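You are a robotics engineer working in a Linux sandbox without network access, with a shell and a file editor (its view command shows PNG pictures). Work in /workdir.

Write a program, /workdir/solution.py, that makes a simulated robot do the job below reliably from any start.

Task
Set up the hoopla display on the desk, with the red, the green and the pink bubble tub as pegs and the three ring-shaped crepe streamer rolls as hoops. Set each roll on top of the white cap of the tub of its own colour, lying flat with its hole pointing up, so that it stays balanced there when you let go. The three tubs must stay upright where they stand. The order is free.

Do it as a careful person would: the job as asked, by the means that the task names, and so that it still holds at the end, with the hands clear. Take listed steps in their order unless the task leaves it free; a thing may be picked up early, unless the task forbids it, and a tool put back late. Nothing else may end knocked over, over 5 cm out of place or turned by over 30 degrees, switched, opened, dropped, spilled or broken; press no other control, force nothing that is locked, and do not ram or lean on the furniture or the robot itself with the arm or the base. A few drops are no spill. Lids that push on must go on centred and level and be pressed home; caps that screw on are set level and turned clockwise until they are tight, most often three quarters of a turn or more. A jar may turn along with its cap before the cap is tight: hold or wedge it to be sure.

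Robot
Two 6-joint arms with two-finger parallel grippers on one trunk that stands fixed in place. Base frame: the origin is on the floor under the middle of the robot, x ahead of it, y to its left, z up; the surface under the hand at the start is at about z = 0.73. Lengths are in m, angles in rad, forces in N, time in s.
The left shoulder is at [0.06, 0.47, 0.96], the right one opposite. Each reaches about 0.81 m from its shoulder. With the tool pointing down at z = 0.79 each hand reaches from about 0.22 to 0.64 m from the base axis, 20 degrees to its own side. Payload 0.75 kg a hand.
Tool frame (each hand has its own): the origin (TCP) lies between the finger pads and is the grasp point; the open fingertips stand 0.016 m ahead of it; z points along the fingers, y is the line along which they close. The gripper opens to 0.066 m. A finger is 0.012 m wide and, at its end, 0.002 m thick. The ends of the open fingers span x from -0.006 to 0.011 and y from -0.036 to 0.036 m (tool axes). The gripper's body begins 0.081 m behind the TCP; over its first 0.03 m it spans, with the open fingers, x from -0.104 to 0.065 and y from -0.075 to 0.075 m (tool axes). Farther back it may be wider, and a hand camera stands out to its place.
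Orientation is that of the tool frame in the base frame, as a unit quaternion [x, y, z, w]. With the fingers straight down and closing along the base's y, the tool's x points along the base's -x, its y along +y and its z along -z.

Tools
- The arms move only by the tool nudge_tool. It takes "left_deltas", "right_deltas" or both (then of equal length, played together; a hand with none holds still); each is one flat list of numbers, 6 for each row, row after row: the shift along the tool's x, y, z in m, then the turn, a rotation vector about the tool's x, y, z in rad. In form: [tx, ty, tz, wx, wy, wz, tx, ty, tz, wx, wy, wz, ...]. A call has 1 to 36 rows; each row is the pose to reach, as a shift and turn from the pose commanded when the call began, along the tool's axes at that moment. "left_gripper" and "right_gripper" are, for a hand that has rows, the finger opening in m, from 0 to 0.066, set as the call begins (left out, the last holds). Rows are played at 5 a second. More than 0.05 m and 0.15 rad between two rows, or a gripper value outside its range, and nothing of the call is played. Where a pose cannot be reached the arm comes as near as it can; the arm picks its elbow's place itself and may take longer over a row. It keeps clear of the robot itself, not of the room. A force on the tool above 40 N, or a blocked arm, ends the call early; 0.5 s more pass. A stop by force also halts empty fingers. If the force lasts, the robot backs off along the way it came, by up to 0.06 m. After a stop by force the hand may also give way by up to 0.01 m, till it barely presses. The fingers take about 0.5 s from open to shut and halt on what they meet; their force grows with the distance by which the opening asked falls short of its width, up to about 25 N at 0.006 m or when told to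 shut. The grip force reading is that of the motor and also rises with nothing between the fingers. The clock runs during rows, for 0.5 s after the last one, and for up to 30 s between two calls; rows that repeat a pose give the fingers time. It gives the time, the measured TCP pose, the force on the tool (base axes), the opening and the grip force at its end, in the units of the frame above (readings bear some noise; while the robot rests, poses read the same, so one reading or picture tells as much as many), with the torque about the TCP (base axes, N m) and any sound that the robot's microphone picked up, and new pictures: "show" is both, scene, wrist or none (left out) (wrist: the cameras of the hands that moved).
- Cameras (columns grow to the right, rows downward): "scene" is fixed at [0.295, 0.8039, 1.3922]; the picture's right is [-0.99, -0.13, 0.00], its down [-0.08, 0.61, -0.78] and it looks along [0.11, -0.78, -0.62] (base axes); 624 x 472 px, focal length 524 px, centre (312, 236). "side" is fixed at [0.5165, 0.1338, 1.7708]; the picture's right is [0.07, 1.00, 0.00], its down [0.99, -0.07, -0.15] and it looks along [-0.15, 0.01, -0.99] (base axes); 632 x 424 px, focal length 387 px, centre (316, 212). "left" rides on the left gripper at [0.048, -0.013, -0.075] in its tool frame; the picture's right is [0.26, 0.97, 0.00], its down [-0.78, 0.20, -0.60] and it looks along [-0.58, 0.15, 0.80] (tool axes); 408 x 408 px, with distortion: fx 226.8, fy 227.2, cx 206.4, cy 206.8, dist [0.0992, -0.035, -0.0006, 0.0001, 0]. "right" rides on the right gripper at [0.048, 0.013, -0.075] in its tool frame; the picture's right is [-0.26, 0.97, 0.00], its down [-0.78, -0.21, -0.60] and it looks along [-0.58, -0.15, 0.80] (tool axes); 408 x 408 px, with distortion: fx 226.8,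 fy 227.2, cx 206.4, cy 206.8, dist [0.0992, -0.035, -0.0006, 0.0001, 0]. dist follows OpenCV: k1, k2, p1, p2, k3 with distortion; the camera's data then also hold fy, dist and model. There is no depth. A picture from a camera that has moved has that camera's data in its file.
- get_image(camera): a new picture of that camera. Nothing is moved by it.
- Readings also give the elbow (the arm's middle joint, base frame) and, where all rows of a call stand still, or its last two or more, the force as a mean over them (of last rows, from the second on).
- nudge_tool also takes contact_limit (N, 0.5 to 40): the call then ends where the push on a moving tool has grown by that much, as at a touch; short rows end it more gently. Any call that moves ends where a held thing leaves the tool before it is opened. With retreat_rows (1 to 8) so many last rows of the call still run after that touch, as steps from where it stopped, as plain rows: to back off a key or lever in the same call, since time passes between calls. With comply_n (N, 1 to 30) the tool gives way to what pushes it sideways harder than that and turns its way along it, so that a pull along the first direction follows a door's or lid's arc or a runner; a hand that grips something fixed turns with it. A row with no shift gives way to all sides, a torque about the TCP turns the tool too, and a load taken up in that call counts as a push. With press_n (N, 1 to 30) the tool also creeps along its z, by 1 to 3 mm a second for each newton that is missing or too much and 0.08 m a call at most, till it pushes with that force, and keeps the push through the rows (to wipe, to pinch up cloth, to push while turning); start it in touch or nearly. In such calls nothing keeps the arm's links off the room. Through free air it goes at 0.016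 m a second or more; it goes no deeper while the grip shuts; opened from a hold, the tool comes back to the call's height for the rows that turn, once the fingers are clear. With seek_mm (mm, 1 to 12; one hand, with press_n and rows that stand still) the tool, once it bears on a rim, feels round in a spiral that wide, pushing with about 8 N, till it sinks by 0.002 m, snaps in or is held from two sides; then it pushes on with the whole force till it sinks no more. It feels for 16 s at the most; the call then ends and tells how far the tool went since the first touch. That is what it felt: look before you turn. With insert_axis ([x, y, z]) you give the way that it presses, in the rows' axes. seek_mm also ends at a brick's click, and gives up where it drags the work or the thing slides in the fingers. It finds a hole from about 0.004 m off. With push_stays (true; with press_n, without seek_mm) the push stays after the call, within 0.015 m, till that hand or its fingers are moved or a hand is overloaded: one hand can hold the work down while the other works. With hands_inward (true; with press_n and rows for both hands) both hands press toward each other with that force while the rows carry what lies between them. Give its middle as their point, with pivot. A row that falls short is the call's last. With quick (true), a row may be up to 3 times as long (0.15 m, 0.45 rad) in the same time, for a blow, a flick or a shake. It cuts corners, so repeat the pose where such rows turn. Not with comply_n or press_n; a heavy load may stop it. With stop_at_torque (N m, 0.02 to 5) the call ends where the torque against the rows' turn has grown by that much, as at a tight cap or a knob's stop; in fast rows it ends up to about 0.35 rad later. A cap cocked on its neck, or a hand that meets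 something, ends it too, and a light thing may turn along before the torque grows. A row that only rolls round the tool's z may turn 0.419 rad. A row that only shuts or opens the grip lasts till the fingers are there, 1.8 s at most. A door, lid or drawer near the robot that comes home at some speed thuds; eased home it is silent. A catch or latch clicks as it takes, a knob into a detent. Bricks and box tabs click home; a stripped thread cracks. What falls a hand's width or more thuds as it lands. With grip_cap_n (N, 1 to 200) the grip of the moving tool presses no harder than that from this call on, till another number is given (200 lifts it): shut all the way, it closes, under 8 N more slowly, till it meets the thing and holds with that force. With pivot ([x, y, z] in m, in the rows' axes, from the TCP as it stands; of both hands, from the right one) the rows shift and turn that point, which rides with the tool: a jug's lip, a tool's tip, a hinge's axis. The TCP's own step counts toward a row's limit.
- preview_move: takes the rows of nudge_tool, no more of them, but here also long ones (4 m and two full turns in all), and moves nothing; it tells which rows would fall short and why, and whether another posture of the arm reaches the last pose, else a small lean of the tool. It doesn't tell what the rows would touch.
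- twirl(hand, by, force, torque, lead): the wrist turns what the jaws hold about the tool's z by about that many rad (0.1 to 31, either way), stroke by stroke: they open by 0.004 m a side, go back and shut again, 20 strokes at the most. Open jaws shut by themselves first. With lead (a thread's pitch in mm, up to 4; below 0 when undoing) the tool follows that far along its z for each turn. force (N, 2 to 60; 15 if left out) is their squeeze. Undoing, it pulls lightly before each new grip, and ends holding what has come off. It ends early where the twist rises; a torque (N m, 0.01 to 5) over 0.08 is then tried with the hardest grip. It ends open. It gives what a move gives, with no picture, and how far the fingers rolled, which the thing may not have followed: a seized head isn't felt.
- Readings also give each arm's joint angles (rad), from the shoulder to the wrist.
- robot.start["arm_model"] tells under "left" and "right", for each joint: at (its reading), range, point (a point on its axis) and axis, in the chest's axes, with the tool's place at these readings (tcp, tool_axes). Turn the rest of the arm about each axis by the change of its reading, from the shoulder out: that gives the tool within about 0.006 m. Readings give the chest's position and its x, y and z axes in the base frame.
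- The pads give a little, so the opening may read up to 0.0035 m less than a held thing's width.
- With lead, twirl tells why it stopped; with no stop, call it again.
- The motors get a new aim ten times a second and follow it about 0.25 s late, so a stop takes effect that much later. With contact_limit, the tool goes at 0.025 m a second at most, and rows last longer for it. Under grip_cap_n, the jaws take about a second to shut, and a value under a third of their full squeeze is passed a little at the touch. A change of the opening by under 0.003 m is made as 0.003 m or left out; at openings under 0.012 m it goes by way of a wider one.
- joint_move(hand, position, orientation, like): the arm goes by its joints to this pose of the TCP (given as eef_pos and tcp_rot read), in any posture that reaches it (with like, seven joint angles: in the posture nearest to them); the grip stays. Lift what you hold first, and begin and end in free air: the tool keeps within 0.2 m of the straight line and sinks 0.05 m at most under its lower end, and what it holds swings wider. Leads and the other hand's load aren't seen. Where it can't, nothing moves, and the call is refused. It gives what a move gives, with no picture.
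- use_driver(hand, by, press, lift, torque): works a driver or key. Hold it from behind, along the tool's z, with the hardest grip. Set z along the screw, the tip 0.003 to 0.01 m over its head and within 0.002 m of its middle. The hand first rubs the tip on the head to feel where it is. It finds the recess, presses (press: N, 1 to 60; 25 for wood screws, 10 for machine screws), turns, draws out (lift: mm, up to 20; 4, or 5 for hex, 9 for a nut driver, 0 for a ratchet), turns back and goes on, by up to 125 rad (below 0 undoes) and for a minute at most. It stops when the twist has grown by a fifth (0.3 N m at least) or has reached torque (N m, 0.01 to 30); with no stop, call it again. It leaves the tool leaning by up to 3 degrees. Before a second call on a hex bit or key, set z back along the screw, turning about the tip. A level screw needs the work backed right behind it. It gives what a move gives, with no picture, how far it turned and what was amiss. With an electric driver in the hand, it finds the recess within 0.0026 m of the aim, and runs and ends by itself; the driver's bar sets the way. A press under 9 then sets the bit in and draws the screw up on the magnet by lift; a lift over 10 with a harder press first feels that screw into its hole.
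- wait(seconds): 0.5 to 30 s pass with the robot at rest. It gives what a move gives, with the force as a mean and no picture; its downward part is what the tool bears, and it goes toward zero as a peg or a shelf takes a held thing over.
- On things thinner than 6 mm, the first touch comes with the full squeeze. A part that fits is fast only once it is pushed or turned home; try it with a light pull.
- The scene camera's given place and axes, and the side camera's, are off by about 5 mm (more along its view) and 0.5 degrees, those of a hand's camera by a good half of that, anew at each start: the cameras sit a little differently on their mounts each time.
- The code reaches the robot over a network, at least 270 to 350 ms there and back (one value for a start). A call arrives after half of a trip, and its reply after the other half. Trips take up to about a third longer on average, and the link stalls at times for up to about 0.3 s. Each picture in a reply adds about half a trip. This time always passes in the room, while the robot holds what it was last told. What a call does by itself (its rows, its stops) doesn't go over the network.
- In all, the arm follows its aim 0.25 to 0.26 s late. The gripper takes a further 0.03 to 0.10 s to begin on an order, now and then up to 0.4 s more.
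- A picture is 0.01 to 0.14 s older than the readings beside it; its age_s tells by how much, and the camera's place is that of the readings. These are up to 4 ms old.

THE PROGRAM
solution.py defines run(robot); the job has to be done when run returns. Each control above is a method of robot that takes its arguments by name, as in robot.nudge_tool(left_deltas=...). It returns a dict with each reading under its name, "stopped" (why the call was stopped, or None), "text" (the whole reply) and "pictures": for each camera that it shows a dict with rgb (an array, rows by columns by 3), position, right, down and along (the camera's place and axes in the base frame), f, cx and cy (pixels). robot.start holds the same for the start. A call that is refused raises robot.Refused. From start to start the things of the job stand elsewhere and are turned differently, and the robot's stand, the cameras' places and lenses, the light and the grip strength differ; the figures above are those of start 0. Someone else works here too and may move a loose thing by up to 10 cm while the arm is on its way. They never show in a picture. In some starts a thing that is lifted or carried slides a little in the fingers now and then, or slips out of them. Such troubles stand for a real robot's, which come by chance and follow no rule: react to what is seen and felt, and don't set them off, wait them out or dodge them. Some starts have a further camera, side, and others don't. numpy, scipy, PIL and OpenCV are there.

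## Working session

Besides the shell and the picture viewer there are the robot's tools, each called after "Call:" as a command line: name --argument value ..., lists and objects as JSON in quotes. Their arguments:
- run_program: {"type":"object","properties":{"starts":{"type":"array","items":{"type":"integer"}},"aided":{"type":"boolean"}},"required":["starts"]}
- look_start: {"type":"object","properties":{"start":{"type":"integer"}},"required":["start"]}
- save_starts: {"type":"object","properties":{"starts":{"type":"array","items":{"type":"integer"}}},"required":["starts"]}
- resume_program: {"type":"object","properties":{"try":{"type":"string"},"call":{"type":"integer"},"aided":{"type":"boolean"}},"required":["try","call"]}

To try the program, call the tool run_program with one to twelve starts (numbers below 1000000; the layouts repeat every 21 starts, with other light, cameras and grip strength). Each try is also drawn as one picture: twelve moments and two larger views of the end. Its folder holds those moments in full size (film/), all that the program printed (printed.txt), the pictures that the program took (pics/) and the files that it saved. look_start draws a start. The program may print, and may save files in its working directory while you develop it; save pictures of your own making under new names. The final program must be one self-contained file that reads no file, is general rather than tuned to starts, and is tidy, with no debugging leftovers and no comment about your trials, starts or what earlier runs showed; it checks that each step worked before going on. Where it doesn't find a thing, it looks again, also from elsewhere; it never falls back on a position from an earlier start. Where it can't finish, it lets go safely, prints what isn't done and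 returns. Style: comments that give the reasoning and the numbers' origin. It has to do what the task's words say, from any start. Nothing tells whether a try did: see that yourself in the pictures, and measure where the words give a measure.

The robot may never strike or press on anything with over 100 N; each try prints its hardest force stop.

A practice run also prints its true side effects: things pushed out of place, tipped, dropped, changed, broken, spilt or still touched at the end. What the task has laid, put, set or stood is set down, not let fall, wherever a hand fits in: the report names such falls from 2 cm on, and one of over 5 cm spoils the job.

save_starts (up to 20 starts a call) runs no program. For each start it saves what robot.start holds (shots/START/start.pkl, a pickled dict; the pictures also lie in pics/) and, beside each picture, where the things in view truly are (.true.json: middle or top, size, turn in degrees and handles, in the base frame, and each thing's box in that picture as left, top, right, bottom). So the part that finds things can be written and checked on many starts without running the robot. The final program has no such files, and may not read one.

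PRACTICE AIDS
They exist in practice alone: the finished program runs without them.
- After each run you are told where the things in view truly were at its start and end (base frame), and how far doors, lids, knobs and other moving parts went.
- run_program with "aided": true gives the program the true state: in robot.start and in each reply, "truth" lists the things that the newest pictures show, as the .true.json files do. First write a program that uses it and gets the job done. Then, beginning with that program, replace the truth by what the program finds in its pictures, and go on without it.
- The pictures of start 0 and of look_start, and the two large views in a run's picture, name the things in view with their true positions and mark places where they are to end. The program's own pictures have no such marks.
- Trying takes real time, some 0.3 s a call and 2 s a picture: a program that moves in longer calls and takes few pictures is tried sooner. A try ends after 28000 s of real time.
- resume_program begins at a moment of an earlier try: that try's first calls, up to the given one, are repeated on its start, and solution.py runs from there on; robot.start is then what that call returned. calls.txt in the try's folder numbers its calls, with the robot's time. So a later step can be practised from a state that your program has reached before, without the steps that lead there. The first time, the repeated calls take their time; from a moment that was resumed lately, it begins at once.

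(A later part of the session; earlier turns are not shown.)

Call:
run_program --starts '[1]' --aided true

```text
start 1: the program ran to its end; ended at 202 s after 63 calls; force stops 0; side effects: none; picture: runs/006_start1/film.png
truly, at the start (base frame, m): crepe streamer roll middle [0.415, 0.228, 0.752], turned 108.0 degrees; bubble tub middle [0.349, 0.094, 0.782], turned -11.0 degrees; crepe streamer roll middle [0.371, -0.078, 0.752], turned 0.0 degrees; bubble tub middle [0.493, 0.051, 0.782], turned 89.0 degrees; crepe streamer roll middle [0.434, -0.159, 0.752], turned 80.0 degrees; bubble tub middle [0.607, -0.135, 0.782], turned -179.0 degrees; ribbon spool middle [0.554, 0.21, 0.743], turned -90.0 degrees
truly, at the end (base frame, m): crepe streamer roll middle [0.349, 0.095, 0.857], turned 96.0 degrees; bubble tub middle [0.349, 0.094, 0.782], turned -11.0 degrees; crepe streamer roll middle [0.491, 0.053, 0.857], turned 25.0 degrees; bubble tub middle [0.493, 0.051, 0.782], turned 89.0 degrees; crepe streamer roll middle [0.604, -0.136, 0.857], turned 90.0 degrees; bubble tub middle [0.607, -0.135, 0.782], turned -179.0 degrees
truly, parts that move: second chair seat turns from 0 (shut) to 360 (open) degrees: 0 at the start, 0 to 0 on the way, 0 at the end
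 3.1  2.8] pr[ 468. -229.  752.] t0 e[ 7.8  5.1 -0.1] pt[ 607. -135.  782.] t0 e[-2.1  4.8  0.7]
 51 t=165.7 r grip     n 6 p[ 452.6 -216.3  770.2] F12 op56.6 pr[ 467. -228.  752.] t0 e[10.1  3.3 -0. ] pt[ 607. -135.  782.] t0 e[-2.1  4.8  0.7]
 52 t=171.0 r withdraw n22 p[ 451.8 -215.9  950.1] trk[-0.5  0.7 -6.1] F10 op56.6 seen gr12 gt61 pr52 err[ -7.6 -18.3  15. ][-1.7  2.5  3. ] held[0.8 1.3 6.3] lean26.0 side-0.1 pr[ 463. -223.  932.] t2 e[14.   4.  -1.7] pt[ 607. -135.  782.] t0 e[-2.5  5.2  0.7]
 53 t=175.0 r steer    n14 p[ 541.1 -155.8  960.3] trk[0.  0.2 1.3] miss[-9.4 11.8  5.1] F20 op56.6 seen gt0 pr51 pt35 err[ -9.3 -10.2  11.4][-2.4  2.5  6.1] held[0.9 1.1 6.4] lean25.0 side-1.0 pr[ 548. -160.  944.] t7 e[10.9  7.3 -1.8] pt[ 607. -135.  782.] t0 e[7.8 5.6 0.6]
 54 t=178.6 r steer    n10 p[ 580.5 -145.9  914.7] trk[-1.  -0.2 -0.4] miss[-3.6 -0.1  1.3] F23 op56.6 seen pr47 pt30 err[ -7.1 -10.2   7.9][-2.2  2.1  6.3] held[0.5 1.6 7.1] lean25.2 side0.3 pr[ 587. -151.  898.] t8 e[9.2 6.8 0.3] pt[ 607. -135.  782.] t0 e[7.6 5.7 0.5]
 55 t=181.8 r steer    n 9 p[ 596.4 -133.   886.9] trk[ 0.5 -0.4 -0.7] miss[ 1.3 -1.2 -1. ] F22 op56.6 seen pr46 pt25 err[ -6.9 -11.2   8. ][-2.3  2.   6.3] held[-0.3  2.   7.7] lean26.1 side0.9 pr[ 603. -139.  871.] t8 e[10.   7.3 -0.9] pt[ 607. -135.  782.] t0 e[7.6 5.9 0.5]
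 56 t=184.6 r touch_do n 8 p[ 598.7 -129.5  875.7] trk[1.1 0.2 1.9] miss[1.1 0.2 1.9] F6 op56.6 pr[ 606. -135.  860.] t7 e[ 9.4  6.8 -1.1] pt[ 608. -135.  783.] t1 e[ 6.6  5.9 -0.5]
 57 t=186.3 r touch_do n 4 p[ 599.2 -128.4  875.1] trk[1.  0.7 2.4] miss[2.3 0.8 1.4] F11 op56.6 pr[ 607. -134.  859.] t6 e[ 9.   7.  -0.6] pt[ 608. -134.  783.] t2 e[ 6.6  4.9 -0.5]
 58 t=187.5 r touch_do n 1 p[ 599.1 -128.4  874.7] F10 op56.7 seen pr51 pt22 err[ -6.4 -11.8   7.7][-2.2  2.   6.2] held[-2.3  1.3  7.4] lean27.0 side-0.0 pr[ 607. -134.  859.] t4 e[10.4  6.5  0.2] pt[ 609. -134.  783.] t2 e[ 5.6  5.  -0.5]
 59 t=190.2 r grip     n 6 p[ 597.2 -128.6  870.7] F4 op65.9 pr[ 604. -135.  857.] t0 e[13.1  7.7  0. ] pt[ 607. -135.  782.] t0 e[7.6 6.  0.5]
 60 t=194.8 r withdraw n18 p[ 554.2 -163.2  929.6] trk[ 0.3 -1.9 -0.7] F21 op65.9 seen pr86 pt55 err[ -7.5 -10.1  13.6][-2.5  2.   5.7] pr[ 604. -136.  857.] t0 e[9.7 6.7 0.1] pt[ 607. -135.  782.] t0 e[9.5 7.4 0.5]
 61 t=200.3 r park     n20 p[ 339.5 -468.6 1079.6] trk[-0.5  1.4 -0.4] F12 op65.9 pr[ 604. -136.  857.] t0 e[9.7 6.7 0.1] pt[ 607. -135.  782.] t0 e[9.5 7.4 0.5]
All three rolls stand on their tubs.
```

```bash
cd /workdir; cat runs/006_start1/printed.txt
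```

```text
PLAN ('green', 'roll') left lean 27 swing 0 cost 0.4
  1 t=  5.1 r park     n15 p[ 342.1 -472.2 1074.7] trk[ 2.1 -2.2 -5.3] F14 op65.9 gr[371. -78. 752.] t0 e[ 1.2  6.  -0. ] gt[493.  51. 782.] t0 e[0.6 6.2 0.4]
  2 t=  9.7 l steer    n18 p[336.3  -7.4 939.3] trk[-1.3 -0.2 -2.6] miss[-3.1 -3.4 -2. ] F6 op65.9 seen gr96 gt55 pr86 pt66 err[-0.9 -3.2  2.8][-0.6 -1.7  0.1] gr[371. -78. 752.] t0 e[1.9 5.1 0. ] gt[493.  51. 782.] t0 e[1.3 5.2 0.4]
  3 t= 13.4 l steer    n11 p[348.  -22.5 851.3] trk[0.9 2.1 0.2] miss[1.1 0.8 0.2] F6 op65.9 seen gr96 pr75 pt49 err[-0.9 -4.1  2.8][-0.3 -1.8  0.2] gr[371. -78. 752.] t0 e[1.9 5.1 0. ] gt[493.  51. 782.] t0 e[1.4 5.2 0.4]
  4 t= 16.3 l steer    n 7 p[355.2 -34.7 810.9] trk[ 0.2  0.5 -0.2] miss[ 0.3  0.2 -0. ] F17 op65.9 seen gr93 pr61 pt49 err[-1.  -4.5  2.7][-0.2 -1.8  0.3] gr[371. -78. 752.] t0 e[ 1.9  5.2 -0. ] gt[493.  51. 782.] t0 e[1.4 5.2 0.4]
  5 t= 19.1 l steer    n 8 p[361.6 -40.8 784. ] trk[-1.3  2.2  1. ] miss[-1.1  1.9  1. ] F17 op65.9 seen gr84 pr48 pt48 err[-1.1 -4.8  2.8][-0.2 -1.7  0.3] gr[371. -78. 752.] t0 e[ 1.9  5.2 -0. ] gt[493.  51. 782.] t0 e[1.4 5.2 0.4]
  6 t= 23.1 l steer    n14 p[374.7 -69.8 759.1] trk[ 0.5 -1.8 -1.9] miss[ 0.2 -1.5 -1.4] F22 op65.9 seen gr35 pr29 err[-1.  -4.6  2.2][-0.2 -1.6  0.3] gr[371. -78. 752.] t0 e[ 1.9  5.2 -0. ] gt[493.  51. 782.] t0 e[1.4 5.2 0.4]
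  7 t= 25.6 l grip     n 6 p[375.9 -69.7 759.4] F12 op56.4 gr[373. -78. 752.] t0 e[-0.2  4.5  0.3] gt[493.  51. 782.] t0 e[1.4 5.2 0.4]
  8 t= 30.3 l withdraw n19 p[372.5 -71.8 938.9] trk[ 0.1 -4.  -6.5] F9 op56.4 seen gr48 pt35 err[-0.5 -3.2  1.4][-0.9 -1.6 -0. ] held[-1.2  2.4  3.5] lean22.1 side-3.8 gr[372. -79. 932.] t1 e[ 2.4  3.4 -3.7] gt[493.  51. 782.] t0 e[1.4 5.2 0.4]
  9 t= 33.5 l steer    n10 p[447.   84.  948.4] trk[-1.1 -2.   0.7] miss[-0.9 -5.1  3.6] F22 op56.4 seen gr47 gt44 pr76 err[ 0.3 -5.5 -1. ][-1.4 -1.9  0.1] held[-2.9  2.8  3.4] lean23.6 side-2.5 gr[447.  78. 941.] t6 e[ 1.2  1.9 -0.5] gt[493.  51. 782.] t0 e[1.  5.8 0.3]
 10 t= 36.5 l steer    n 8 p[479.3  74.4 910.2] trk[0.6 4.  5.5] miss[0.9 5.9 6.1] F18 op56.4 seen gr45 gt60 pr43 err[ 0.8 -4.5 -1.8][-1.3 -2.1  0.3] held[-3.2  3.6  3.4] lean24.1 side-1.3 gr[479.  69. 902.] t4 e[2.1 3.  0.9] gt[493.  51. 782.] t0 e[0.9 5.6 0.3]
 11 t= 39.6 l steer    n 8 p[485.3  59.3 876.4] trk[-1.2 -4.1 -1.7] miss[-1.  -3.8 -1.8] F18 op56.4 seen gr47 gt54 pr39 err[ 0.5 -4.  -1.6][-1.3 -1.9  0.3] held[-3.3  3.4  3.4] lean23.7 side-1.1 gr[485.  53. 869.] t4 e[2.5 3.8 0. ] gt[493.  51. 782.] t0 e[0.8 5.8 0.3]
 12 t= 41.8 l steer    n 5 p[490.7  62.6 878.8] trk[1.  2.2 0.6] miss[1.  2.9 0.6] F21 op56.4 seen gr47 gt45 pr29 err[ 0.7 -3.5 -1.9][-1.3 -1.8  0.3] held[-3.3  3.6  3.6] lean23.6 side-1.0 gr[490.  57. 871.] t4 e[3.2 3.9 0.4] gt[493.  51. 782.] t0 e[0.8 5.7 0.3]
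 13 t= 43.7 l steer    n 4 p[486.9  61.4 874.3] trk[-1.2 -0.5 -3.9] miss[-0.6 -0.8 -3.5] F24 op56.4 seen gr47 gt51 pr34 err[ 0.2 -3.4 -1.9][-1.3 -1.8  0.3] held[-3.4  3.4  3.5] lean23.5 side-1.0 gr[486.  55. 867.] t4 e[3.8 4.3 0.2] gt[493.  51. 782.] t0 e[0.8 6.  0.2]
 14 t= 46.0 l touch_do n 6 p[493.6  57.4 870.5] trk[3.1 0.5 6.7] miss[3.2 0.2 6.8] F4 op56.4 gr[493.  51. 863.] t3 e[3.5 4.2 0.5] gt[493.  51. 782.] t0 e[0.8 6.  0.2]
 15 t= 48.1 l touch_do n 5 p[493.6  59.6 866.1] trk[-1.5  1.6 -1.4] miss[1.8 1.9 2.3] F18 op56.4 gr[493.  53. 858.] t4 e[3.5 4.5 1.1] gt[493.  51. 783.] t0 e[ 0.8  6.  -0.8]
 16 t= 50.0 l touch_do n 5 p[493.6  59.2 865.7] trk[ 0.3 -0.3  2.6] miss[2.1 1.6 1.9] F8 op56.4 gr[493.  53. 858.] t3 e[3.5 4.  0.7] gt[493.  51. 783.] t0 e[ 0.8  6.  -0.8]
 17 t= 51.6 l touch_do n 4 p[494.3  58.9 865.4] trk[0.7 0.3 2.7] miss[2.8 1.8 1.6] F10 op56.4 gr[494.  53. 858.] t2 e[3.2 3.7 0.4] gt[494.  50. 783.] t1 e[-0.2  7.  -0.8]
 18 t= 52.8 l touch_do n 1 p[494.5  58.9 865.3] F9 op56.4 seen gr48 gt46 pr19 pt8 err[ 0.4 -3.3 -1. ][-1.1 -1.3  0.1] held[-3.6  3.6  3.1] lean22.8 side-1.2 gr[494.  53. 858.] t2 e[ 3.8  3.8 -0.3] gt[494.  50. 783.] t1 e[-0.4  7.1 -0.8]
 19 t= 56.2 l grip     n 6 p[494.9  59.1 865.5] F7 op65.9 gr[492.  53. 857.] t0 e[ 5.9  3.6 -0.3] gt[493.  51. 783.] t0 e[ 0.6  6.1 -0.8]
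 20 t= 60.3 l withdraw n16 p[448.   91.6 915.6] trk[-1.7 -3.1 -9.9] F18 op65.9 seen gr86 gt63 pr58 pt70 err[-2.8 -1.3  3.2][-0.7 -1.6  0.1] gr[491.  53. 857.] t0 e[4.2 4.2 0. ] gt[493.  51. 782.] t0 e[3.9 4.6 0.1]
PLAN ('red', 'roll') left lean 33 swing 0 cost 0.0
 21 t= 64.8 l withdraw n13 p[416.9 117.  947.8] trk[-0.  -0.3  1. ] F19 op65.9 rr[415. 228. 752.] t0 e[3.3 5.4 0. ] rt[349.  94. 782.] t0 e[3.4 4.9 0.4]
 22 t= 68.8 l steer    n15 p[356.2 273.6 940. ] trk[ 0.1 -0.1 -0.2] miss[-0.5 -1.1 -0.1] F14 op65.9 seen rr80 rt62 gr37 gt60 err[-2.5 -1.4  2.9][-0.3 -1.6  0.6] rr[415. 228. 752.] t0 e[ 3.2  5.  -0.1] rt[349.  94. 782.] t0 e[3.5 5.3 0.5]
 23 t= 73.5 l steer    n16 p[369.6 265.2 854.7] trk[ 0.4 -0.7  4.6] miss[-0.3 -3.4  4.5] F7 op65.9 seen rr96 rt53 gr42 err[-1.7 -3.2  2.6][ 0.3 -1.8  0.8] rr[415. 228. 752.] t0 e[ 3.2  5.2 -0.1] rt[349.  94. 782.] t0 e[3.8 5.4 0.5]
 24 t= 76.9 l steer    n10 p[385.8 258.3 811.8] trk[ 2.  -0.2  1.5] miss[2.  1.  1.5] F9 op65.9 seen rr96 rt7 gr41 err[-1.6 -2.3  2.7][ 0.3 -1.7  0.8] rr[415. 228. 752.] t0 e[ 3.2  5.1 -0.1] rt[349.  94. 782.] t0 e[3.7 5.4 0.5]
 25 t= 79.8 l steer    n 9 p[392.3 255.4 781.1] trk[-1.   1.8 -1.3] miss[-1.  -0.1 -0.8] F12 op65.9 seen rr93 gr42 gt15 err[-1.9 -4.   2.3][ 0.5 -1.7  0.9] rr[415. 228. 752.] t0 e[ 3.3  5.3 -0.1] rt[349.  94. 782.] t0 e[3.7 5.3 0.5]
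 26 t= 83.0 l steer    n10 p[417.9 238.  758.4] trk[-0.  -0.3 -1.5] miss[-0.1 -0.9 -1.8] F12 op65.9 seen rr70 gr34 err[-1.6 -4.5  2.5][ 0.5 -1.6  0.8] rr[416. 228. 752.] t0 e[ 2.3  5.4 -0.1] rt[349.  94. 782.] t0 e[3.7 5.3 0.5]
 27 t= 86.0 l grip     n 6 p[419.3 236.9 759.2] F11 op54.5 rr[418. 229. 753.] t0 e[ 1.3  2.5 -0.2] rt[349.  94. 782.] t0 e[3.7 5.3 0.5]
 28 t= 91.7 l withdraw n24 p[416.7 238.4 938.8] trk[-3.  -0.2 -6.4] F11 op54.5 seen rr50 gr20 gt78 err[-2.  -1.6  2.5][-0.4 -1.5  0.4] held[-1.1  3.1  3. ] lean27.0 side-2.3 rr[417. 233. 932.] t1 e[ 5.8  3.5 -3.3] rt[349.  94. 782.] t0 e[3.7 5.4 0.5]
 29 t= 94.8 l steer    n 9 p[312.8 137.6 949. ] trk[-0.  -0.9  1.4] miss[-1.9 -2.7  5.2] F10 op54.5 seen rr45 rt53 err[-1.7 -3.8 -1.8][-0.9 -2.   0.2] held[-1.4  2.8  3.2] lean28.0 side-2.5 rr[312. 132. 942.] t6 e[2.6 2.5 0.3] rt[349.  94. 782.] t0 e[3.3 5.  0.5]
 30 t= 97.9 l steer    n 9 p[337.6 116.2 908.4] trk[0.7 1.1 4.7] miss[1.  0.5 5.2] F12 op54.5 seen rr44 rt27 pr14 err[-1.1 -4.5 -2. ][-0.7 -1.6  0.4] held[-2.5  3.2  3.1] lean29.3 side-1.8 rr[336. 109. 901.] t5 e[3.2 3.7 1.2] rt[349.  94. 782.] t0 e[3.3 5.  0.5]
 31 t=101.2 l steer    n 9 p[347.8 104.8 876.5] trk[ 0.3 -0.5 -0.6] miss[ 0.6 -0.1 -2.9] F12 op54.5 seen rr44 rt15 gr27 err[-0.4 -4.8  0.2][-0.3 -1.2  0.2] held[-2.6  3.4  3.2] lean28.8 side-2.0 rr[346.  98. 869.] t4 e[ 3.6  2.7 -1. ] rt[349.  94. 782.] t0 e[2.9 4.5 0.4]
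 32 t=103.8 l touch_do n 7 p[351.3 102.2 868. ] trk[0.9 0.7 2.6] miss[0.9 0.6 2.6] F7 op54.5 rr[350.  95. 861.] t4 e[ 3.2  3.1 -1.5] rt[349.  94. 782.] t0 e[2.9 4.5 0.4]
 33 t=105.8 l touch_do n 5 p[351.8 102.3 865.4] trk[0.2 0.5 0.4] miss[ 1.2  1.1 -0. ] F14 op54.5 rr[350.  95. 858.] t4 e[ 3.7  3.2 -1.1] rt[349.  94. 783.] t0 e[ 2.9  4.5 -0.6]
 34 t=107.5 l touch_do n 4 p[353.1 101.  865.1] trk[1.8 0.2 2.7] miss[ 3.   1.2 -0.3] F10 op54.5 rr[351.  94. 858.] t4 e[ 4.   2.9 -1.4] rt[350.  93. 783.] t1 e[ 1.9  5.5 -0.6]
 35 t=108.7 l touch_do n 1 p[353.2 101.  865.1] F8 op54.5 seen rr44 rt20 gr31 pt14 err[-0.1 -4.6  0.9][ 0.1 -1.6  0.4] held[-2.5  3.4  3.3] lean28.5 side-1.8 rr[351.  94. 858.] t4 e[ 4.3  2.8 -2.2] rt[350.  93. 783.] t1 e[ 1.9  5.4 -0.6]
 36 t=112.1 l grip     n 6 p[353.5 101.  865.2] F3 op65.9 rr[349.  95. 857.] t0 e[ 6.4  1.4 -0.1] rt[349.  94. 782.] t0 e[2.9 4.4 0.4]
 37 t=116.0 l withdraw n15 p[314.1 143.6 914.9] trk[ -3.   -1.2 -10.4] F14 op65.9 seen rr83 rt62 gr80 gt39 pr36 err[-3.6 -2.8  3.4][-0.4 -1.6  0.3] rr[349.  95. 857.] t0 e[ 4.   3.3 -0. ] rt[349.  94. 782.] t0 e[4.1 3.3 0.3]
PLAN ('pink', 'roll') right lean 33 swing 0 cost 0.0
 38 t=120.1 l withdraw n12 p[286.7 172.8 947.8] trk[ 0.1 -0.5  1.5] F14 op65.9 pr[ 434. -159.  752.] t0 e[6.3 4.1 0.1] pt[ 607. -135.  782.] t0 e[6.8 5.3 0.4]
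 39 t=124.6 l park     n18 p[ 340.7  472.8 1078. ] trk[ 0.7  2.8 -2. ] F9 op65.9 pr[ 434. -159.  752.] t0 e[6.3 4.1 0.1] pt[ 607. -135.  782.] t0 e[6.8 5.3 0.4]
 40 t=129.8 r steer    n21 p[ 375.8 -199.8  942.9] trk[-0.3  6.4  4.6] miss[ 4.1 -5.6 -2.8] F7 op65.9 seen rt13 gr38 gt56 pr67 pt93 err[ -4.2 -14.1  12.3][-1.8  2.4  3.8] pr[ 434. -159.  752.] t0 e[5.6 3.3 0.1] pt[ 607. -135.  782.] t0 e[5.9 4.2 0.4]
 41 t=133.7 r steer    n12 p[ 382.5 -190.1  856.1] trk[0.9 1.  0.4] miss[1.6 1.2 0.3] F7 op65.9 seen gr41 gt39 pr96 pt81 err[ -4.6 -13.6  12.6][-1.9  1.9  4. ] pr[ 434. -159.  752.] t0 e[5.6 3.  0. ] pt[ 607. -135.  782.] t0 e[5.9 4.1 0.4]
MOVED ('green', 'roll') [45.  40.5  0. ]
MOVED ('pink', 'roll') [ 33. -75.   0.]
 42 t=136.8 r steer    n 8 p[ 395.8 -184.5  817.6] trk[ 0.4 -3.4  1.8] miss[25.8 78.1  1.3] F12 op65.9 seen gr46 gt45 pr49 pt81 err[-5.8 -9.4 13.7][-1.7  2.5  2.6] pr[ 468. -231.  752.] t0 e[ 8.7  3.1 -0. ] pt[ 607. -135.  782.] t0 e[6.5 4.2 0.4]
Starting over: what the hand was making for has been moved.
PLAN ('pink', 'roll') right lean 33 swing 0 cost 0.0
 43 t=142.9 r withdraw n24 p[ 363.7 -208.2  947.2] trk[-0.1  4.5 -5.1] F10 op65.9 pr[ 468. -231.  752.] t0 e[ 8.7  3.1 -0. ] pt[ 607. -135.  782.] t0 e[6.5 4.2 0.4]
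 44 t=145.1 r steer    n 6 p[ 401.8 -267.9  948.6] trk[-1.6 -0.9  2.3] miss[-0.4 -5.3  1.7] F13 op65.9 seen gt70 pr74 pt94 err[ -5.3 -11.1  14.3][-2.1  2.1  3.6] pr[ 468. -231.  752.] t0 e[ 6.6  4.  -0.1] pt[ 607. -135.  782.] t0 e[6.8 4.7 0.5]
 45 t=149.4 r steer    n14 p[ 413.2 -254.7  857.9] trk[1.5 1.4 1.1] miss[2.9 0.  0.9] F6 op65.9 seen gt7 pr96 pt93 err[ -6.2 -11.7  15.2][-1.8  2.   3.8] pr[ 468. -231.  752.] t0 e[ 6.6  4.1 -0.1] pt[ 607. -135.  782.] t0 e[6.6 4.9 0.5]
 46 t=152.5 r steer    n 8 p[ 422.8 -245.6  817.7] trk[0.8 2.3 0.6] miss[ 0.4  2.1 -0.6] F12 op65.9 seen pr95 pt96 err[ -5.3 -11.5  16. ][-1.2  2.4  3.9] pr[ 468. -231.  752.] t0 e[ 6.8  4.2 -0.1] pt[ 607. -135.  782.] t0 e[6.6 5.  0.5]
MOVED ('pink', 'tub') [15. 27.  0.]
 47 t=155.5 r steer    n 9 p[ 433.8 -245.1  788.4] trk[-0.1 -4.1 -1.9] miss[ -0.5 -15.4  -2.1] F13 op65.9 seen pr68 pt56 err[ -5.9 -21.1  17.3][-0.8  2.7  3.6] pr[ 468. -231.  752.] t0 e[ 7.7  6.4 -0.1] pt[ 607. -135.  782.] t0 e[1.3 7.6 0.7]
 48 t=157.7 r steer    n 5 p[ 424.3 -231.5  789.5] trk[-0.6  2.4 -1. ] miss[-1.   3.2 -0.6] F15 op65.9 seen pr87 pt55 err[ -5.9 -20.4  16.7][-0.6  2.8  3.3] pr[ 468. -231.  752.] t0 e[ 7.8  6.6 -0.1] pt[ 607. -135.  782.] t0 e[-0.4  6.2  0.7]
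 49 t=159.8 r steer    n 4 p[ 427.3 -231.5  791.6] trk[1.1 0.9 1.4] miss[1.4 0.  1.5] F10 op65.9 seen pr87 pt58 err[ -6.2 -21.3  16.8][-0.3  2.8  3.2] pr[ 468. -231.  752.] t0 e[ 7.9  6.8 -0.1] pt[ 607. -135.  782.] t0 e[-1.3  5.8  0.7]
 50 t=163.1 r steer    n10 p[ 452.  -216.6  770.1] trk[ 0.1 -1.5  1.9] miss[-0.7 -1.3  2.3] F14 op65.9 seen pr68 pt46 err[ -6.  -20.8  16.3][-0.4  3.1  2.8] pr[ 468. -229.  752.] t0 e[ 7.8  5.1 -0.1] pt[ 607. -135.  782.] t0 e[-2.1  4.8  0.7]
 51 t=165.7 r grip     n 6 p[ 452.6 -216.3  770.2] F12 op56.6 pr[ 467. -228.  752.] t0 e[10.1  3.3 -0. ] pt[ 607. -135.  782.] t0 e[-2.1  4.8  0.7]
 52 t=171.0 r withdraw n22 p[ 451.8 -215.9  950.1] trk[-0.5  0.7 -6.1] F10 op56.6 seen gr12 gt61 pr52 err[ -7.6 -18.3  15. ][-1.7  2.5  3. ] held[0.8 1.3 6.3] lean26.0 side-0.1 pr[ 463. -223.  932.] t2 e[14.   4.  -1.7] pt[ 607. -135.  782.] t0 e[-2.5  5.2  0.7]
 53 t=175.0 r steer    n14 p[ 541.1 -155.8  960.3] trk[0.  0.2 1.3] miss[-9.4 11.8  5.1] F20 op56.6 seen gt0 pr51 pt35 err[ -9.3 -10.2  11.4][-2.4  2.5  6.1] held[0.9 1.1 6.4] lean25.0 side-1.0 pr[ 548. -160.  944.] t7 e[10.9  7.3 -1.8] pt[ 607. -135.  782.] t0 e[7.8 5.6 0.6]
 54 t=178.6 r steer    n10 p[ 580.5 -145.9  914.7] trk[-1.  -0.2 -0.4] miss[-3.6 -0.1  1.3] F23 op56.6 seen pr47 pt30 err[ -7.1 -10.2   7.9][-2.2  2.1  6.3] held[0.5 1.6 7.1] lean25.2 side0.3 pr[ 587. -151.  898.] t8 e[9.2 6.8 0.3] pt[ 607. -135.  782.] t0 e[7.6 5.7 0.5]
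 55 t=181.8 r steer    n 9 p[ 596.4 -133.   886.9] trk[ 0.5 -0.4 -0.7] miss[ 1.3 -1.2 -1. ] F22 op56.6 seen pr46 pt25 err[ -6.9 -11.2   8. ][-2.3  2.   6.3] held[-0.3  2.   7.7] lean26.1 side0.9 pr[ 603. -139.  871.] t8 e[10.   7.3 -0.9] pt[ 607. -135.  782.] t0 e[7.6 5.9 0.5]
 56 t=184.6 r touch_do n 8 p[ 598.7 -129.5  875.7] trk[1.1 0.2 1.9] miss[1.1 0.2 1.9] F6 op56.6 pr[ 606. -135.  860.] t7 e[ 9.4  6.8 -1.1] pt[ 608. -135.  783.] t1 e[ 6.6  5.9 -0.5]
 57 t=186.3 r touch_do n 4 p[ 599.2 -128.4  875.1] trk[1.  0.7 2.4] miss[2.3 0.8 1.4] F11 op56.6 pr[ 607. -134.  859.] t6 e[ 9.   7.  -0.6] pt[ 608. -134.  783.] t2 e[ 6.6  4.9 -0.5]
 58 t=187.5 r touch_do n 1 p[ 599.1 -128.4  874.7] F10 op56.7 seen pr51 pt22 err[ -6.4 -11.8   7.7][-2.2  2.   6.2] held[-2.3  1.3  7.4] lean27.0 side-0.0 pr[ 607. -134.  859.] t4 e[10.4  6.5  0.2] pt[ 609. -134.  783.] t2 e[ 5.6  5.  -0.5]
 59 t=190.2 r grip     n 6 p[ 597.2 -128.6  870.7] F4 op65.9 pr[ 604. -135.  857.] t0 e[13.1  7.7  0. ] pt[ 607. -135.  782.] t0 e[7.6 6.  0.5]
 60 t=194.8 r withdraw n18 p[ 554.2 -163.2  929.6] trk[ 0.3 -1.9 -0.7] F21 op65.9 seen pr86 pt55 err[ -7.5 -10.1  13.6][-2.5  2.   5.7] pr[ 604. -136.  857.] t0 e[9.7 6.7 0.1] pt[ 607. -135.  782.] t0 e[9.5 7.4 0.5]
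 61 t=200.3 r park     n20 p[ 339.5 -468.6 1079.6] trk[-0.5  1.4 -0.4] F12 op65.9 pr[ 604. -136.  857.] t0 e[9.7 6.7 0.1] pt[ 607. -135.  782.] t0 e[9.5 7.4 0.5]
All three rolls stand on their tubs.
```

View /workdir/runs/006_start1/film.png

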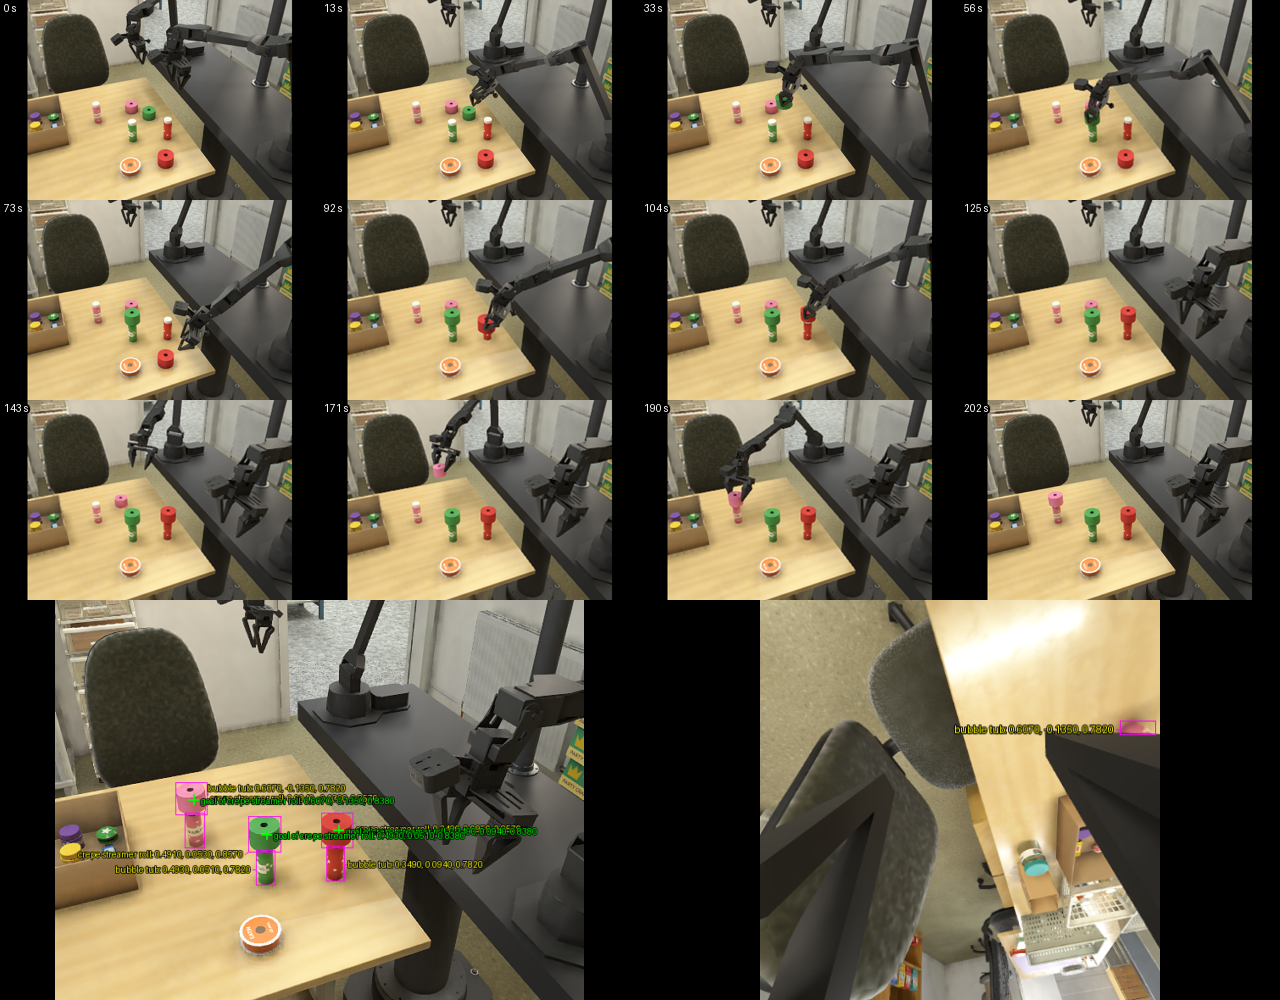

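```bash
cd /workdir && ls -la . src dev runs && wc -l src/*.py && cat src/a_vision.py
```

```text
.:
total 20928
drwxr-xr-x  8 agent agent    4096 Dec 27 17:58 .
drwxr-xr-x 22 root  root     4096 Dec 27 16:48 ..
drwxr-xr-x  2 agent agent    4096 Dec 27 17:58 dev
-rw-r--r--  1 agent agent 3839617 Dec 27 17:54 m.png
-rw-r--r--  1 agent agent 1809118 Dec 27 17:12 m_roll.png
-rw-r--r--  1 agent agent 3854959 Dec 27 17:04 m_scene0.png
-rw-r--r--  1 agent agent 3965038 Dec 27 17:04 m_scene1.png
-rw-r--r--  1 agent agent 1297858 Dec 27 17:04 m_scene2.png
-rw-r--r--  1 agent agent 3589082 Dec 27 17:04 m_side.png
-rw-r--r--  1 agent agent 1751154 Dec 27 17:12 m_tub.png
-rw-r--r--  1 agent agent 1213569 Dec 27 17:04 m_w.png
drwxr-xr-x  2 agent agent    4096 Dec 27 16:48 pics
drwxr-xr-x  7 agent agent    4096 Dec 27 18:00 runs
drwxr-xr-x 23 agent agent    4096 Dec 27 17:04 shots
-rw-r--r--  1 agent agent   55337 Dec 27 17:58 solution.py
drwxr-xr-x  2 agent agent    4096 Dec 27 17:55 src
drwxr-xr-x  3 agent agent    4096 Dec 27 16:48 start0

dev:
total 100
drwxr-xr-x 2 agent agent  4096 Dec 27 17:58 .
drwxr-xr-x 8 agent agent  4096 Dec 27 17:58 ..
-rw-r--r-- 1 agent agent   704 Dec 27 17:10 an1.py
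-rwxr-xr-x 1 agent agent   202 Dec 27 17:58 build.sh
-rw-r--r-- 1 agent agent  4118 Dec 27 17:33 calib.py
-rw-r--r-- 1 agent agent  1005 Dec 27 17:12 colstat.py
-rw-r--r-- 1 agent agent  1715 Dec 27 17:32 colstat2.py
-rw-r--r-- 1 agent agent  1601 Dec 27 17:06 explib.py
-rw-r--r-- 1 agent agent  1115 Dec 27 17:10 kin.py
-rw-r--r-- 1 agent agent   306 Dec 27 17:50 load.py
-rw-r--r-- 1 agent agent  9248 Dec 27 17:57 mock.py
-rw-r--r-- 1 agent agent 10384 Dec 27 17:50 old_vision.py
-rw-r--r-- 1 agent agent  1481 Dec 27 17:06 reach.py
-rw-r--r-- 1 agent agent   549 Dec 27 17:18 showlog.py
-rw-r--r-- 1 agent agent   878 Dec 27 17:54 t_desk.py
-rw-r--r-- 1 agent agent   574 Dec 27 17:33 t_detect.py
-rw-r--r-- 1 agent agent  2403 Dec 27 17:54 t_plan.py
-rw-r--r-- 1 agent agent   768 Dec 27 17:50 t_scores.py
-rw-r--r-- 1 agent agent  3364 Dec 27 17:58 tail.py
-rw-r--r-- 1 agent agent  3122 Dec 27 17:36 tips.py

runs:
total 28
drwxr-xr-x 7 agent agent 4096 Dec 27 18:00 .
drwxr-xr-x 8 agent agent 4096 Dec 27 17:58 ..
drwxr-xr-x 4 agent agent 4096 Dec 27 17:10 003_start0
drwxr-xr-x 4 agent agent 4096 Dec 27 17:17 004_start0
drwxr-xr-x 4 agent agent 4096 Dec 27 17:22 005_start1
drwxr-xr-x 4 agent agent 4096 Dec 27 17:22 005_start4
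drwxr-xr-x 4 agent agent 4096 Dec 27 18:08 006_start1

src:
total 72
drwxr-xr-x 2 agent agent  4096 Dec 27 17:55 .
drwxr-xr-x 8 agent agent  4096 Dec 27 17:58 ..
-rw-r--r-- 1 agent agent 12329 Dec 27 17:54 a_vision.py
-rw-r--r-- 1 agent agent  9845 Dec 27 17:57 b_world.py
-rw-r--r-- 1 agent agent  6639 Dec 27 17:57 c_arm.py
-rw-r--r-- 1 agent agent  9155 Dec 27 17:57 d_plan.py
-rw-r--r-- 1 agent agent 14005 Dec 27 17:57 e_job.py
  239 src/a_vision.py
  186 src/b_world.py
  121 src/c_arm.py
  151 src/d_plan.py
  284 src/e_job.py
  981 total
"""Hoopla display: set each streamer roll, hole up, on the cap of the tub of its colour.

The arms are soft and their readings are off by millimetres and degrees, while a roll leaves
the open fingers only about 2 mm a side. So every move is aimed by sight: the outlines of the
rolls and tubs are fitted in all pictures, and one filter keeps their places together with the
errors of the cameras and the hands. A planner picks the order, the hand and its posture.
"""
import itertools

import cv2
import numpy as np

# Sizes in m, measured from the outlines of the things in the hand cameras' pictures.
DESK_Z = 0.73
ROLL_R, ROLL_H = 0.0318, 0.044
TUB_R, TUB_H = 0.0173, 0.105
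CAP_R, COLLAR_H = 0.0161, 0.0922  # the tub's colour ends at the collar, under the white cap
COLOURS = ("red", "green", "pink")
HANDS = ("left", "right")
UP = np.array([0.0, 0.0, 1.0])


class Setback(Exception):
    """A step did not work out; the job is planned anew from what is seen then."""


def turn(rotvec):
    return cv2.Rodrigues(np.asarray(rotvec, float))[0]


def rotvec(matrix):
    return cv2.Rodrigues(matrix)[0].ravel()


def norm(v):
    return float(np.linalg.norm(v))


def unit(v):
    return v / np.linalg.norm(v, axis=-1, keepdims=True)


def ring(radius, angles, z):
    return np.stack(np.broadcast_arrays(radius * np.cos(angles), radius * np.sin(angles), z), -1)


# ---------------------------------------------------------------- seeing

class Thing:
    """A roll or a tub: a round body with its foot (the middle of its underside) and its axes."""

    def __init__(self, key, foot, axes=np.eye(3)):
        self.key, (self.colour, self.kind) = key, key
        self.foot, self.axes = np.array(foot, float), axes
        self.radius, self.height = (ROLL_R, ROLL_H) if self.kind == "roll" else (TUB_R, TUB_H)
        self.middle = self.foot + axes[:, 2] * self.height / 2

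    def local(self, points):
        return (points - self.foot) @ self.axes

    def world(self, points):
        return self.foot + points @ self.axes.T

    def rims(self, margin=0.0):
        """Points round the lower and the upper rim."""
        angles, heights = np.linspace(0, 2 * np.pi, 20, False), np.array([[-margin], [self.height + margin]])
        return self.world(ring(self.radius + margin, angles, heights).reshape(-1, 3))

    def distance(self, points):
        """How far the points are from the body; below 0 inside it."""
        local = self.local(points)
        out = np.hypot(local[..., 0], local[..., 1]) - self.radius
        over = np.abs(local[..., 2] - self.height / 2) - self.height / 2
        return np.where((out > 0) & (over > 0), np.hypot(out, over), np.maximum(out, over))

    def covers(self, eye, points, margin):
        """Which sight lines from the eye through the points pass through this body, and
        which of them do so before they reach their point."""
        start, way = self.local(eye), self.local(points) - self.local(eye)
        a = (way[:, :2] ** 2).sum(1) + 1e-12
        b = way[:, :2] @ start[:2] / a
        root = b * b - (start[:2] @ start[:2] - (self.radius + margin) ** 2) / a
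        half = np.sqrt(np.maximum(root, 0))
        faces = (np.array([[-margin], [self.height + margin]]) - start[2]) / (way[:, 2] + 1e-12)
        enter = np.maximum(-b - half, faces.min(0))
        hit = (root > 0) & (enter < np.minimum(-b + half, faces.max(0))) & (enter > 0)
        return hit, hit & (enter < 1)


class View:
    """One picture with its camera and its colour classes."""

    def __init__(self, picture):
        axes = turn(rotvec(np.column_stack([picture[k] for k in ("right", "down", "along")])))
        self.given = self.position, self.axes = np.array(picture["position"], float), axes
        self.focal = np.array([picture["f"], picture.get("fy", picture["f"])])
        self.centre = np.array([picture["cx"], picture["cy"]]) - 0.5  # pixel middles are whole numbers here
        self.dist = np.array(picture.get("dist", np.zeros(5)), float)
        self.rgb = np.asarray(picture["rgb"], np.float32)[:, :, :3] / 255
        # The limits are wide enough for the cameras' casts and for shadow. The desk's hue is
        # 25 to 45 degrees. Red is the more saturated of red and pink, and the two classes overlap.
        smooth = cv2.GaussianBlur(self.rgb, (0, 0), 0.7)
        hue, sat, val = np.moveaxis(cv2.cvtColor(smooth, cv2.COLOR_RGB2HSV), 2, 0)
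        hue = (hue + 90) % 360 - 90
        vivid = (sat > 0.2) & (sat * val > 0.075)
        warm = vivid & (hue > -45) & (hue < 20)
        masks = {"green": vivid & (hue > 66) & (hue < 155),
                 "red": warm & (sat > 0.54) & (hue > -6),
                 "pink": warm & (hue < 16) & ((sat < 0.6) | (hue < -4)) & (val > 0.27),
                 "white": (sat < 0.27) & (val > 0.55)}
        # The robot is black: what lies behind it is unknown rather than absent.
        masks["hidden"] = (val < 0.4) & ~(masks["green"] | masks["red"] | masks["pink"])
        self.masks = {name: mask.astype(np.float32) for name, mask in masks.items()}

    def project(self, points):
        """Pixels of base-frame points; NaN behind the camera or far outside its field."""
        local = (points - self.position) @ self.axes
        depth = np.where(local[..., 2] > 0.01, local[..., 2], np.nan)
        x, y = local[..., 0] / depth, local[..., 1] / depth
        r2 = np.where(x * x + y * y < 2.2, x * x + y * y, np.nan)
        k1, k2, p1, p2, k3 = self.dist
        radial = 1 + r2 * (k1 + r2 * (k2 + r2 * k3))
        return np.stack([x * radial + 2 * p1 * x * y + p2 * (r2 + 2 * x * x),
                         y * radial + 2 * p2 * x * y + p1 * (r2 + 2 * y * y)], -1) * self.focal + self.centre

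    def masks_without(self, things):
        """The colour classes with these things blanked out, so that none is taken for another."""
        blank = np.zeros(self.rgb.shape[:2], np.uint8)
        for thing in things:
            pixels = self.project(thing.rims(0.002))
            pixels = pixels[np.isfinite(pixels[:, 0])].round().astype(np.int32)
            if len(pixels) > 2:
                cv2.fillConvexPoly(blank, cv2.convexHull(pixels), 1)
        return {name: np.where(blank, np.float32(name == "hidden"), mask) for name, mask in self.masks.items()}


def sample(image, pixels):
    """The image's values at these rows of pixels; NaN outside it."""
    pixels = np.nan_to_num(pixels, nan=-9.0).astype(np.float32)
    return cv2.remap(image, pixels, None, cv2.INTER_LINEAR,
                     borderMode=cv2.BORDER_CONSTANT, borderValue=(np.nan,) * 3)


def outline(eye, radius, low, high, count, slide=0.0):
    """Points on the silhouette of an upright cylinder, as its top arc, its two flanks and
    its bottom arc. eye is (..., 3) in the cylinder's frame. slide moves the points along the
    silhouette, anticlockwise as the eye sees it."""
    bearing = np.arctan2(eye[..., 1:2], eye[..., 0:1])
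    half = np.arccos(np.minimum(radius / (np.hypot(eye[..., 0:1], eye[..., 1:2]) + 1e-9), 1))
    t = (np.arange(count) + 0.5 + slide) / count
    near, far = bearing + half * (2 * t - 1), bearing + half + (2 * np.pi - 2 * half) * t
    top = ring(radius, np.where(eye[..., 2:] > high, far, 2 * bearing - near), high)
    bottom = ring(radius, np.where(eye[..., 2:] > low, near, 2 * bearing - far), low)
    flanks = np.concatenate([ring(radius, bearing + half + 0 * t, low + (high - low) * t),
                             ring(radius, bearing - half + 0 * t, high + (low - high) * t)], -2)
    return top, flanks, bottom


def match(view, masks, thing, feet):
    """How well the picture shows the thing standing at each of these feet: near 1 if its
    inside has the right colours and its surroundings have not, 0 if hidden, below 0 if absent."""
    eye = (view.position - feet) @ thing.axes

    def read(layer, points):
        return sample(masks[layer], view.project(feet[:, None] + np.concatenate(points, 1) @ thing.axes.T))

    def vote(good, points):
        return np.nan_to_num(np.minimum(2 * good + read("hidden", points), 2) - 1).mean(1)

    # The probes keep about 4 mm from the outline, the step of the search.
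    if thing.kind == "roll":
        inside = (outline(eye, ROLL_R - 0.005, 0.003, ROLL_H - 0.003, 8)
                  + outline(eye, ROLL_R / 2, 0.010, ROLL_H - 0.012, 4))
        around = outline(eye, ROLL_R + 0.004, -0.004, ROLL_H + 0.004, 8)
        score = vote(read(thing.colour, inside), inside)
    else:
        # The tub's near side, below and above its pale label, and the top of its cap.
        angles = np.arctan2(eye[:, 1:2], eye[:, 0:1]) + [-0.75, -0.25, 0.25, 0.75]
        inside = [ring(TUB_R, angles, z) for z in (0.007, 0.014, 0.021, 0.067, 0.075, 0.083)]
        around = outline(eye, TUB_R + 0.005, -0.004, COLLAR_H, 8)[1:]
        cap = outline(eye, CAP_R * 0.6, COLLAR_H + 0.005, TUB_H - 0.002, 4)
        score = 0.75 * vote(read(thing.colour, inside), inside) + 0.25 * vote(read("white", cap), cap)
    return score - np.nan_to_num(read(thing.colour, around)).mean(1)


def search(view, thing, span, others):
    """The thing shifted, by up to span in x and y, to where the picture shows it best, and its match."""
    masks, best, score = view.masks_without(others), thing.foot, -1.0
    for step, reach in ((0.006, span), (0.0015, (0.006, 0.006))):
        x, y = np.meshgrid(*(np.arange(-s, s + step / 2, step) for s in reach))
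        feet = best + np.column_stack([x.ravel(), y.ravel(), np.zeros(x.size)])
        probes = feet[:, None] + thing.axes[:, 2] * thing.height * np.array([[0.1], [0.4], [0.7]])
        feet = feet[(sample(masks[thing.colour], view.project(probes).transpose(1, 0, 2)) > 0).any(0)]
        if len(feet):
            scores = match(view, masks, thing, feet)
            best, score = feet[scores.argmax()], float(scores.max())
    return Thing(thing.key, best, thing.axes), score


def contour(thing, eye, slide=0.0):
    """The edges of the thing's coloured part that the eye sees, in the thing's frame."""
    eye = thing.local(eye)
    if thing.kind == "roll":
        return np.concatenate(outline(eye, ROLL_R, 0, ROLL_H, 24, slide))
    _, flanks, bottom = outline(eye, TUB_R, 0, COLLAR_H - 0.006, 30, slide)
    collar = outline(eye, CAP_R, COLLAR_H, TUB_H, 20, -slide)[2]
    return np.concatenate([flanks, bottom, collar])


def edges(view, thing, others, reach):
    """Looks up to reach pixels across the thing's predicted outline for the place where its
    colour ends. Returns points of the outline (thing's frame), the pixels found, and normals."""
    points = contour(thing, view.position)
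    pixels = view.project(thing.world(points))
    along = view.project(thing.world(contour(thing, view.position, 0.1))) - pixels
    normals = np.column_stack([-along[:, 1], along[:, 0]])
    normals /= np.linalg.norm(normals, axis=1, keepdims=True) + 1e-12
    # Along each normal, in half pixels: the sharpest fall of the colour class, the nearer the better.
    offsets = np.arange(-reach - 4, reach + 4.1, 0.5)
    lines = pixels[:, None] + offsets[:, None] * normals[:, None]
    inner = np.lib.stride_tricks.sliding_window_view(sample(view.masks[thing.colour], lines), 5, axis=1).mean(2)
    fall = np.nan_to_num(inner[:, 2:-10] - inner[:, 10:-2], nan=-1)
    index = (fall - 0.15 * np.abs(offsets[8:-8]) / reach).argmax(1)
    # The edge lies where the colours on its two sides are half blended.
    rows = np.arange(len(points))
    window = rows[:, None], index[:, None] + np.arange(17)
    rgb, hidden = sample(view.rgb, lines)[window], sample(view.masks["hidden"], lines)[window]
    inside, outside = rgb[:, 2:5].mean(1), rgb[:, 12:15].mean(1)
    contrast = ((outside - inside) ** 2).sum(1)
    blend = ((rgb[:, 4:13] - inside[:, None]) * (outside - inside)[:, None]).sum(2) / (contrast[:, None] + 1e-9)
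    found = offsets[index + 8] + 0.5 * (4.5 - np.clip(blend, 0, 1).sum(1))
    good = (fall[rows, index] > 0.7) & (contrast > 0.01) & (hidden[:, 12:].mean(1) < 0.5) & np.isfinite(found)
    for other in others:
        hit, in_front = other.covers(view.position, thing.world(points), 0.003)
        alike = (other.colour == "green") == (thing.colour == "green")
        good &= ~(hit if alike else in_front)
    return points[good], (pixels + found[:, None] * normals)[good], normals[good]
```

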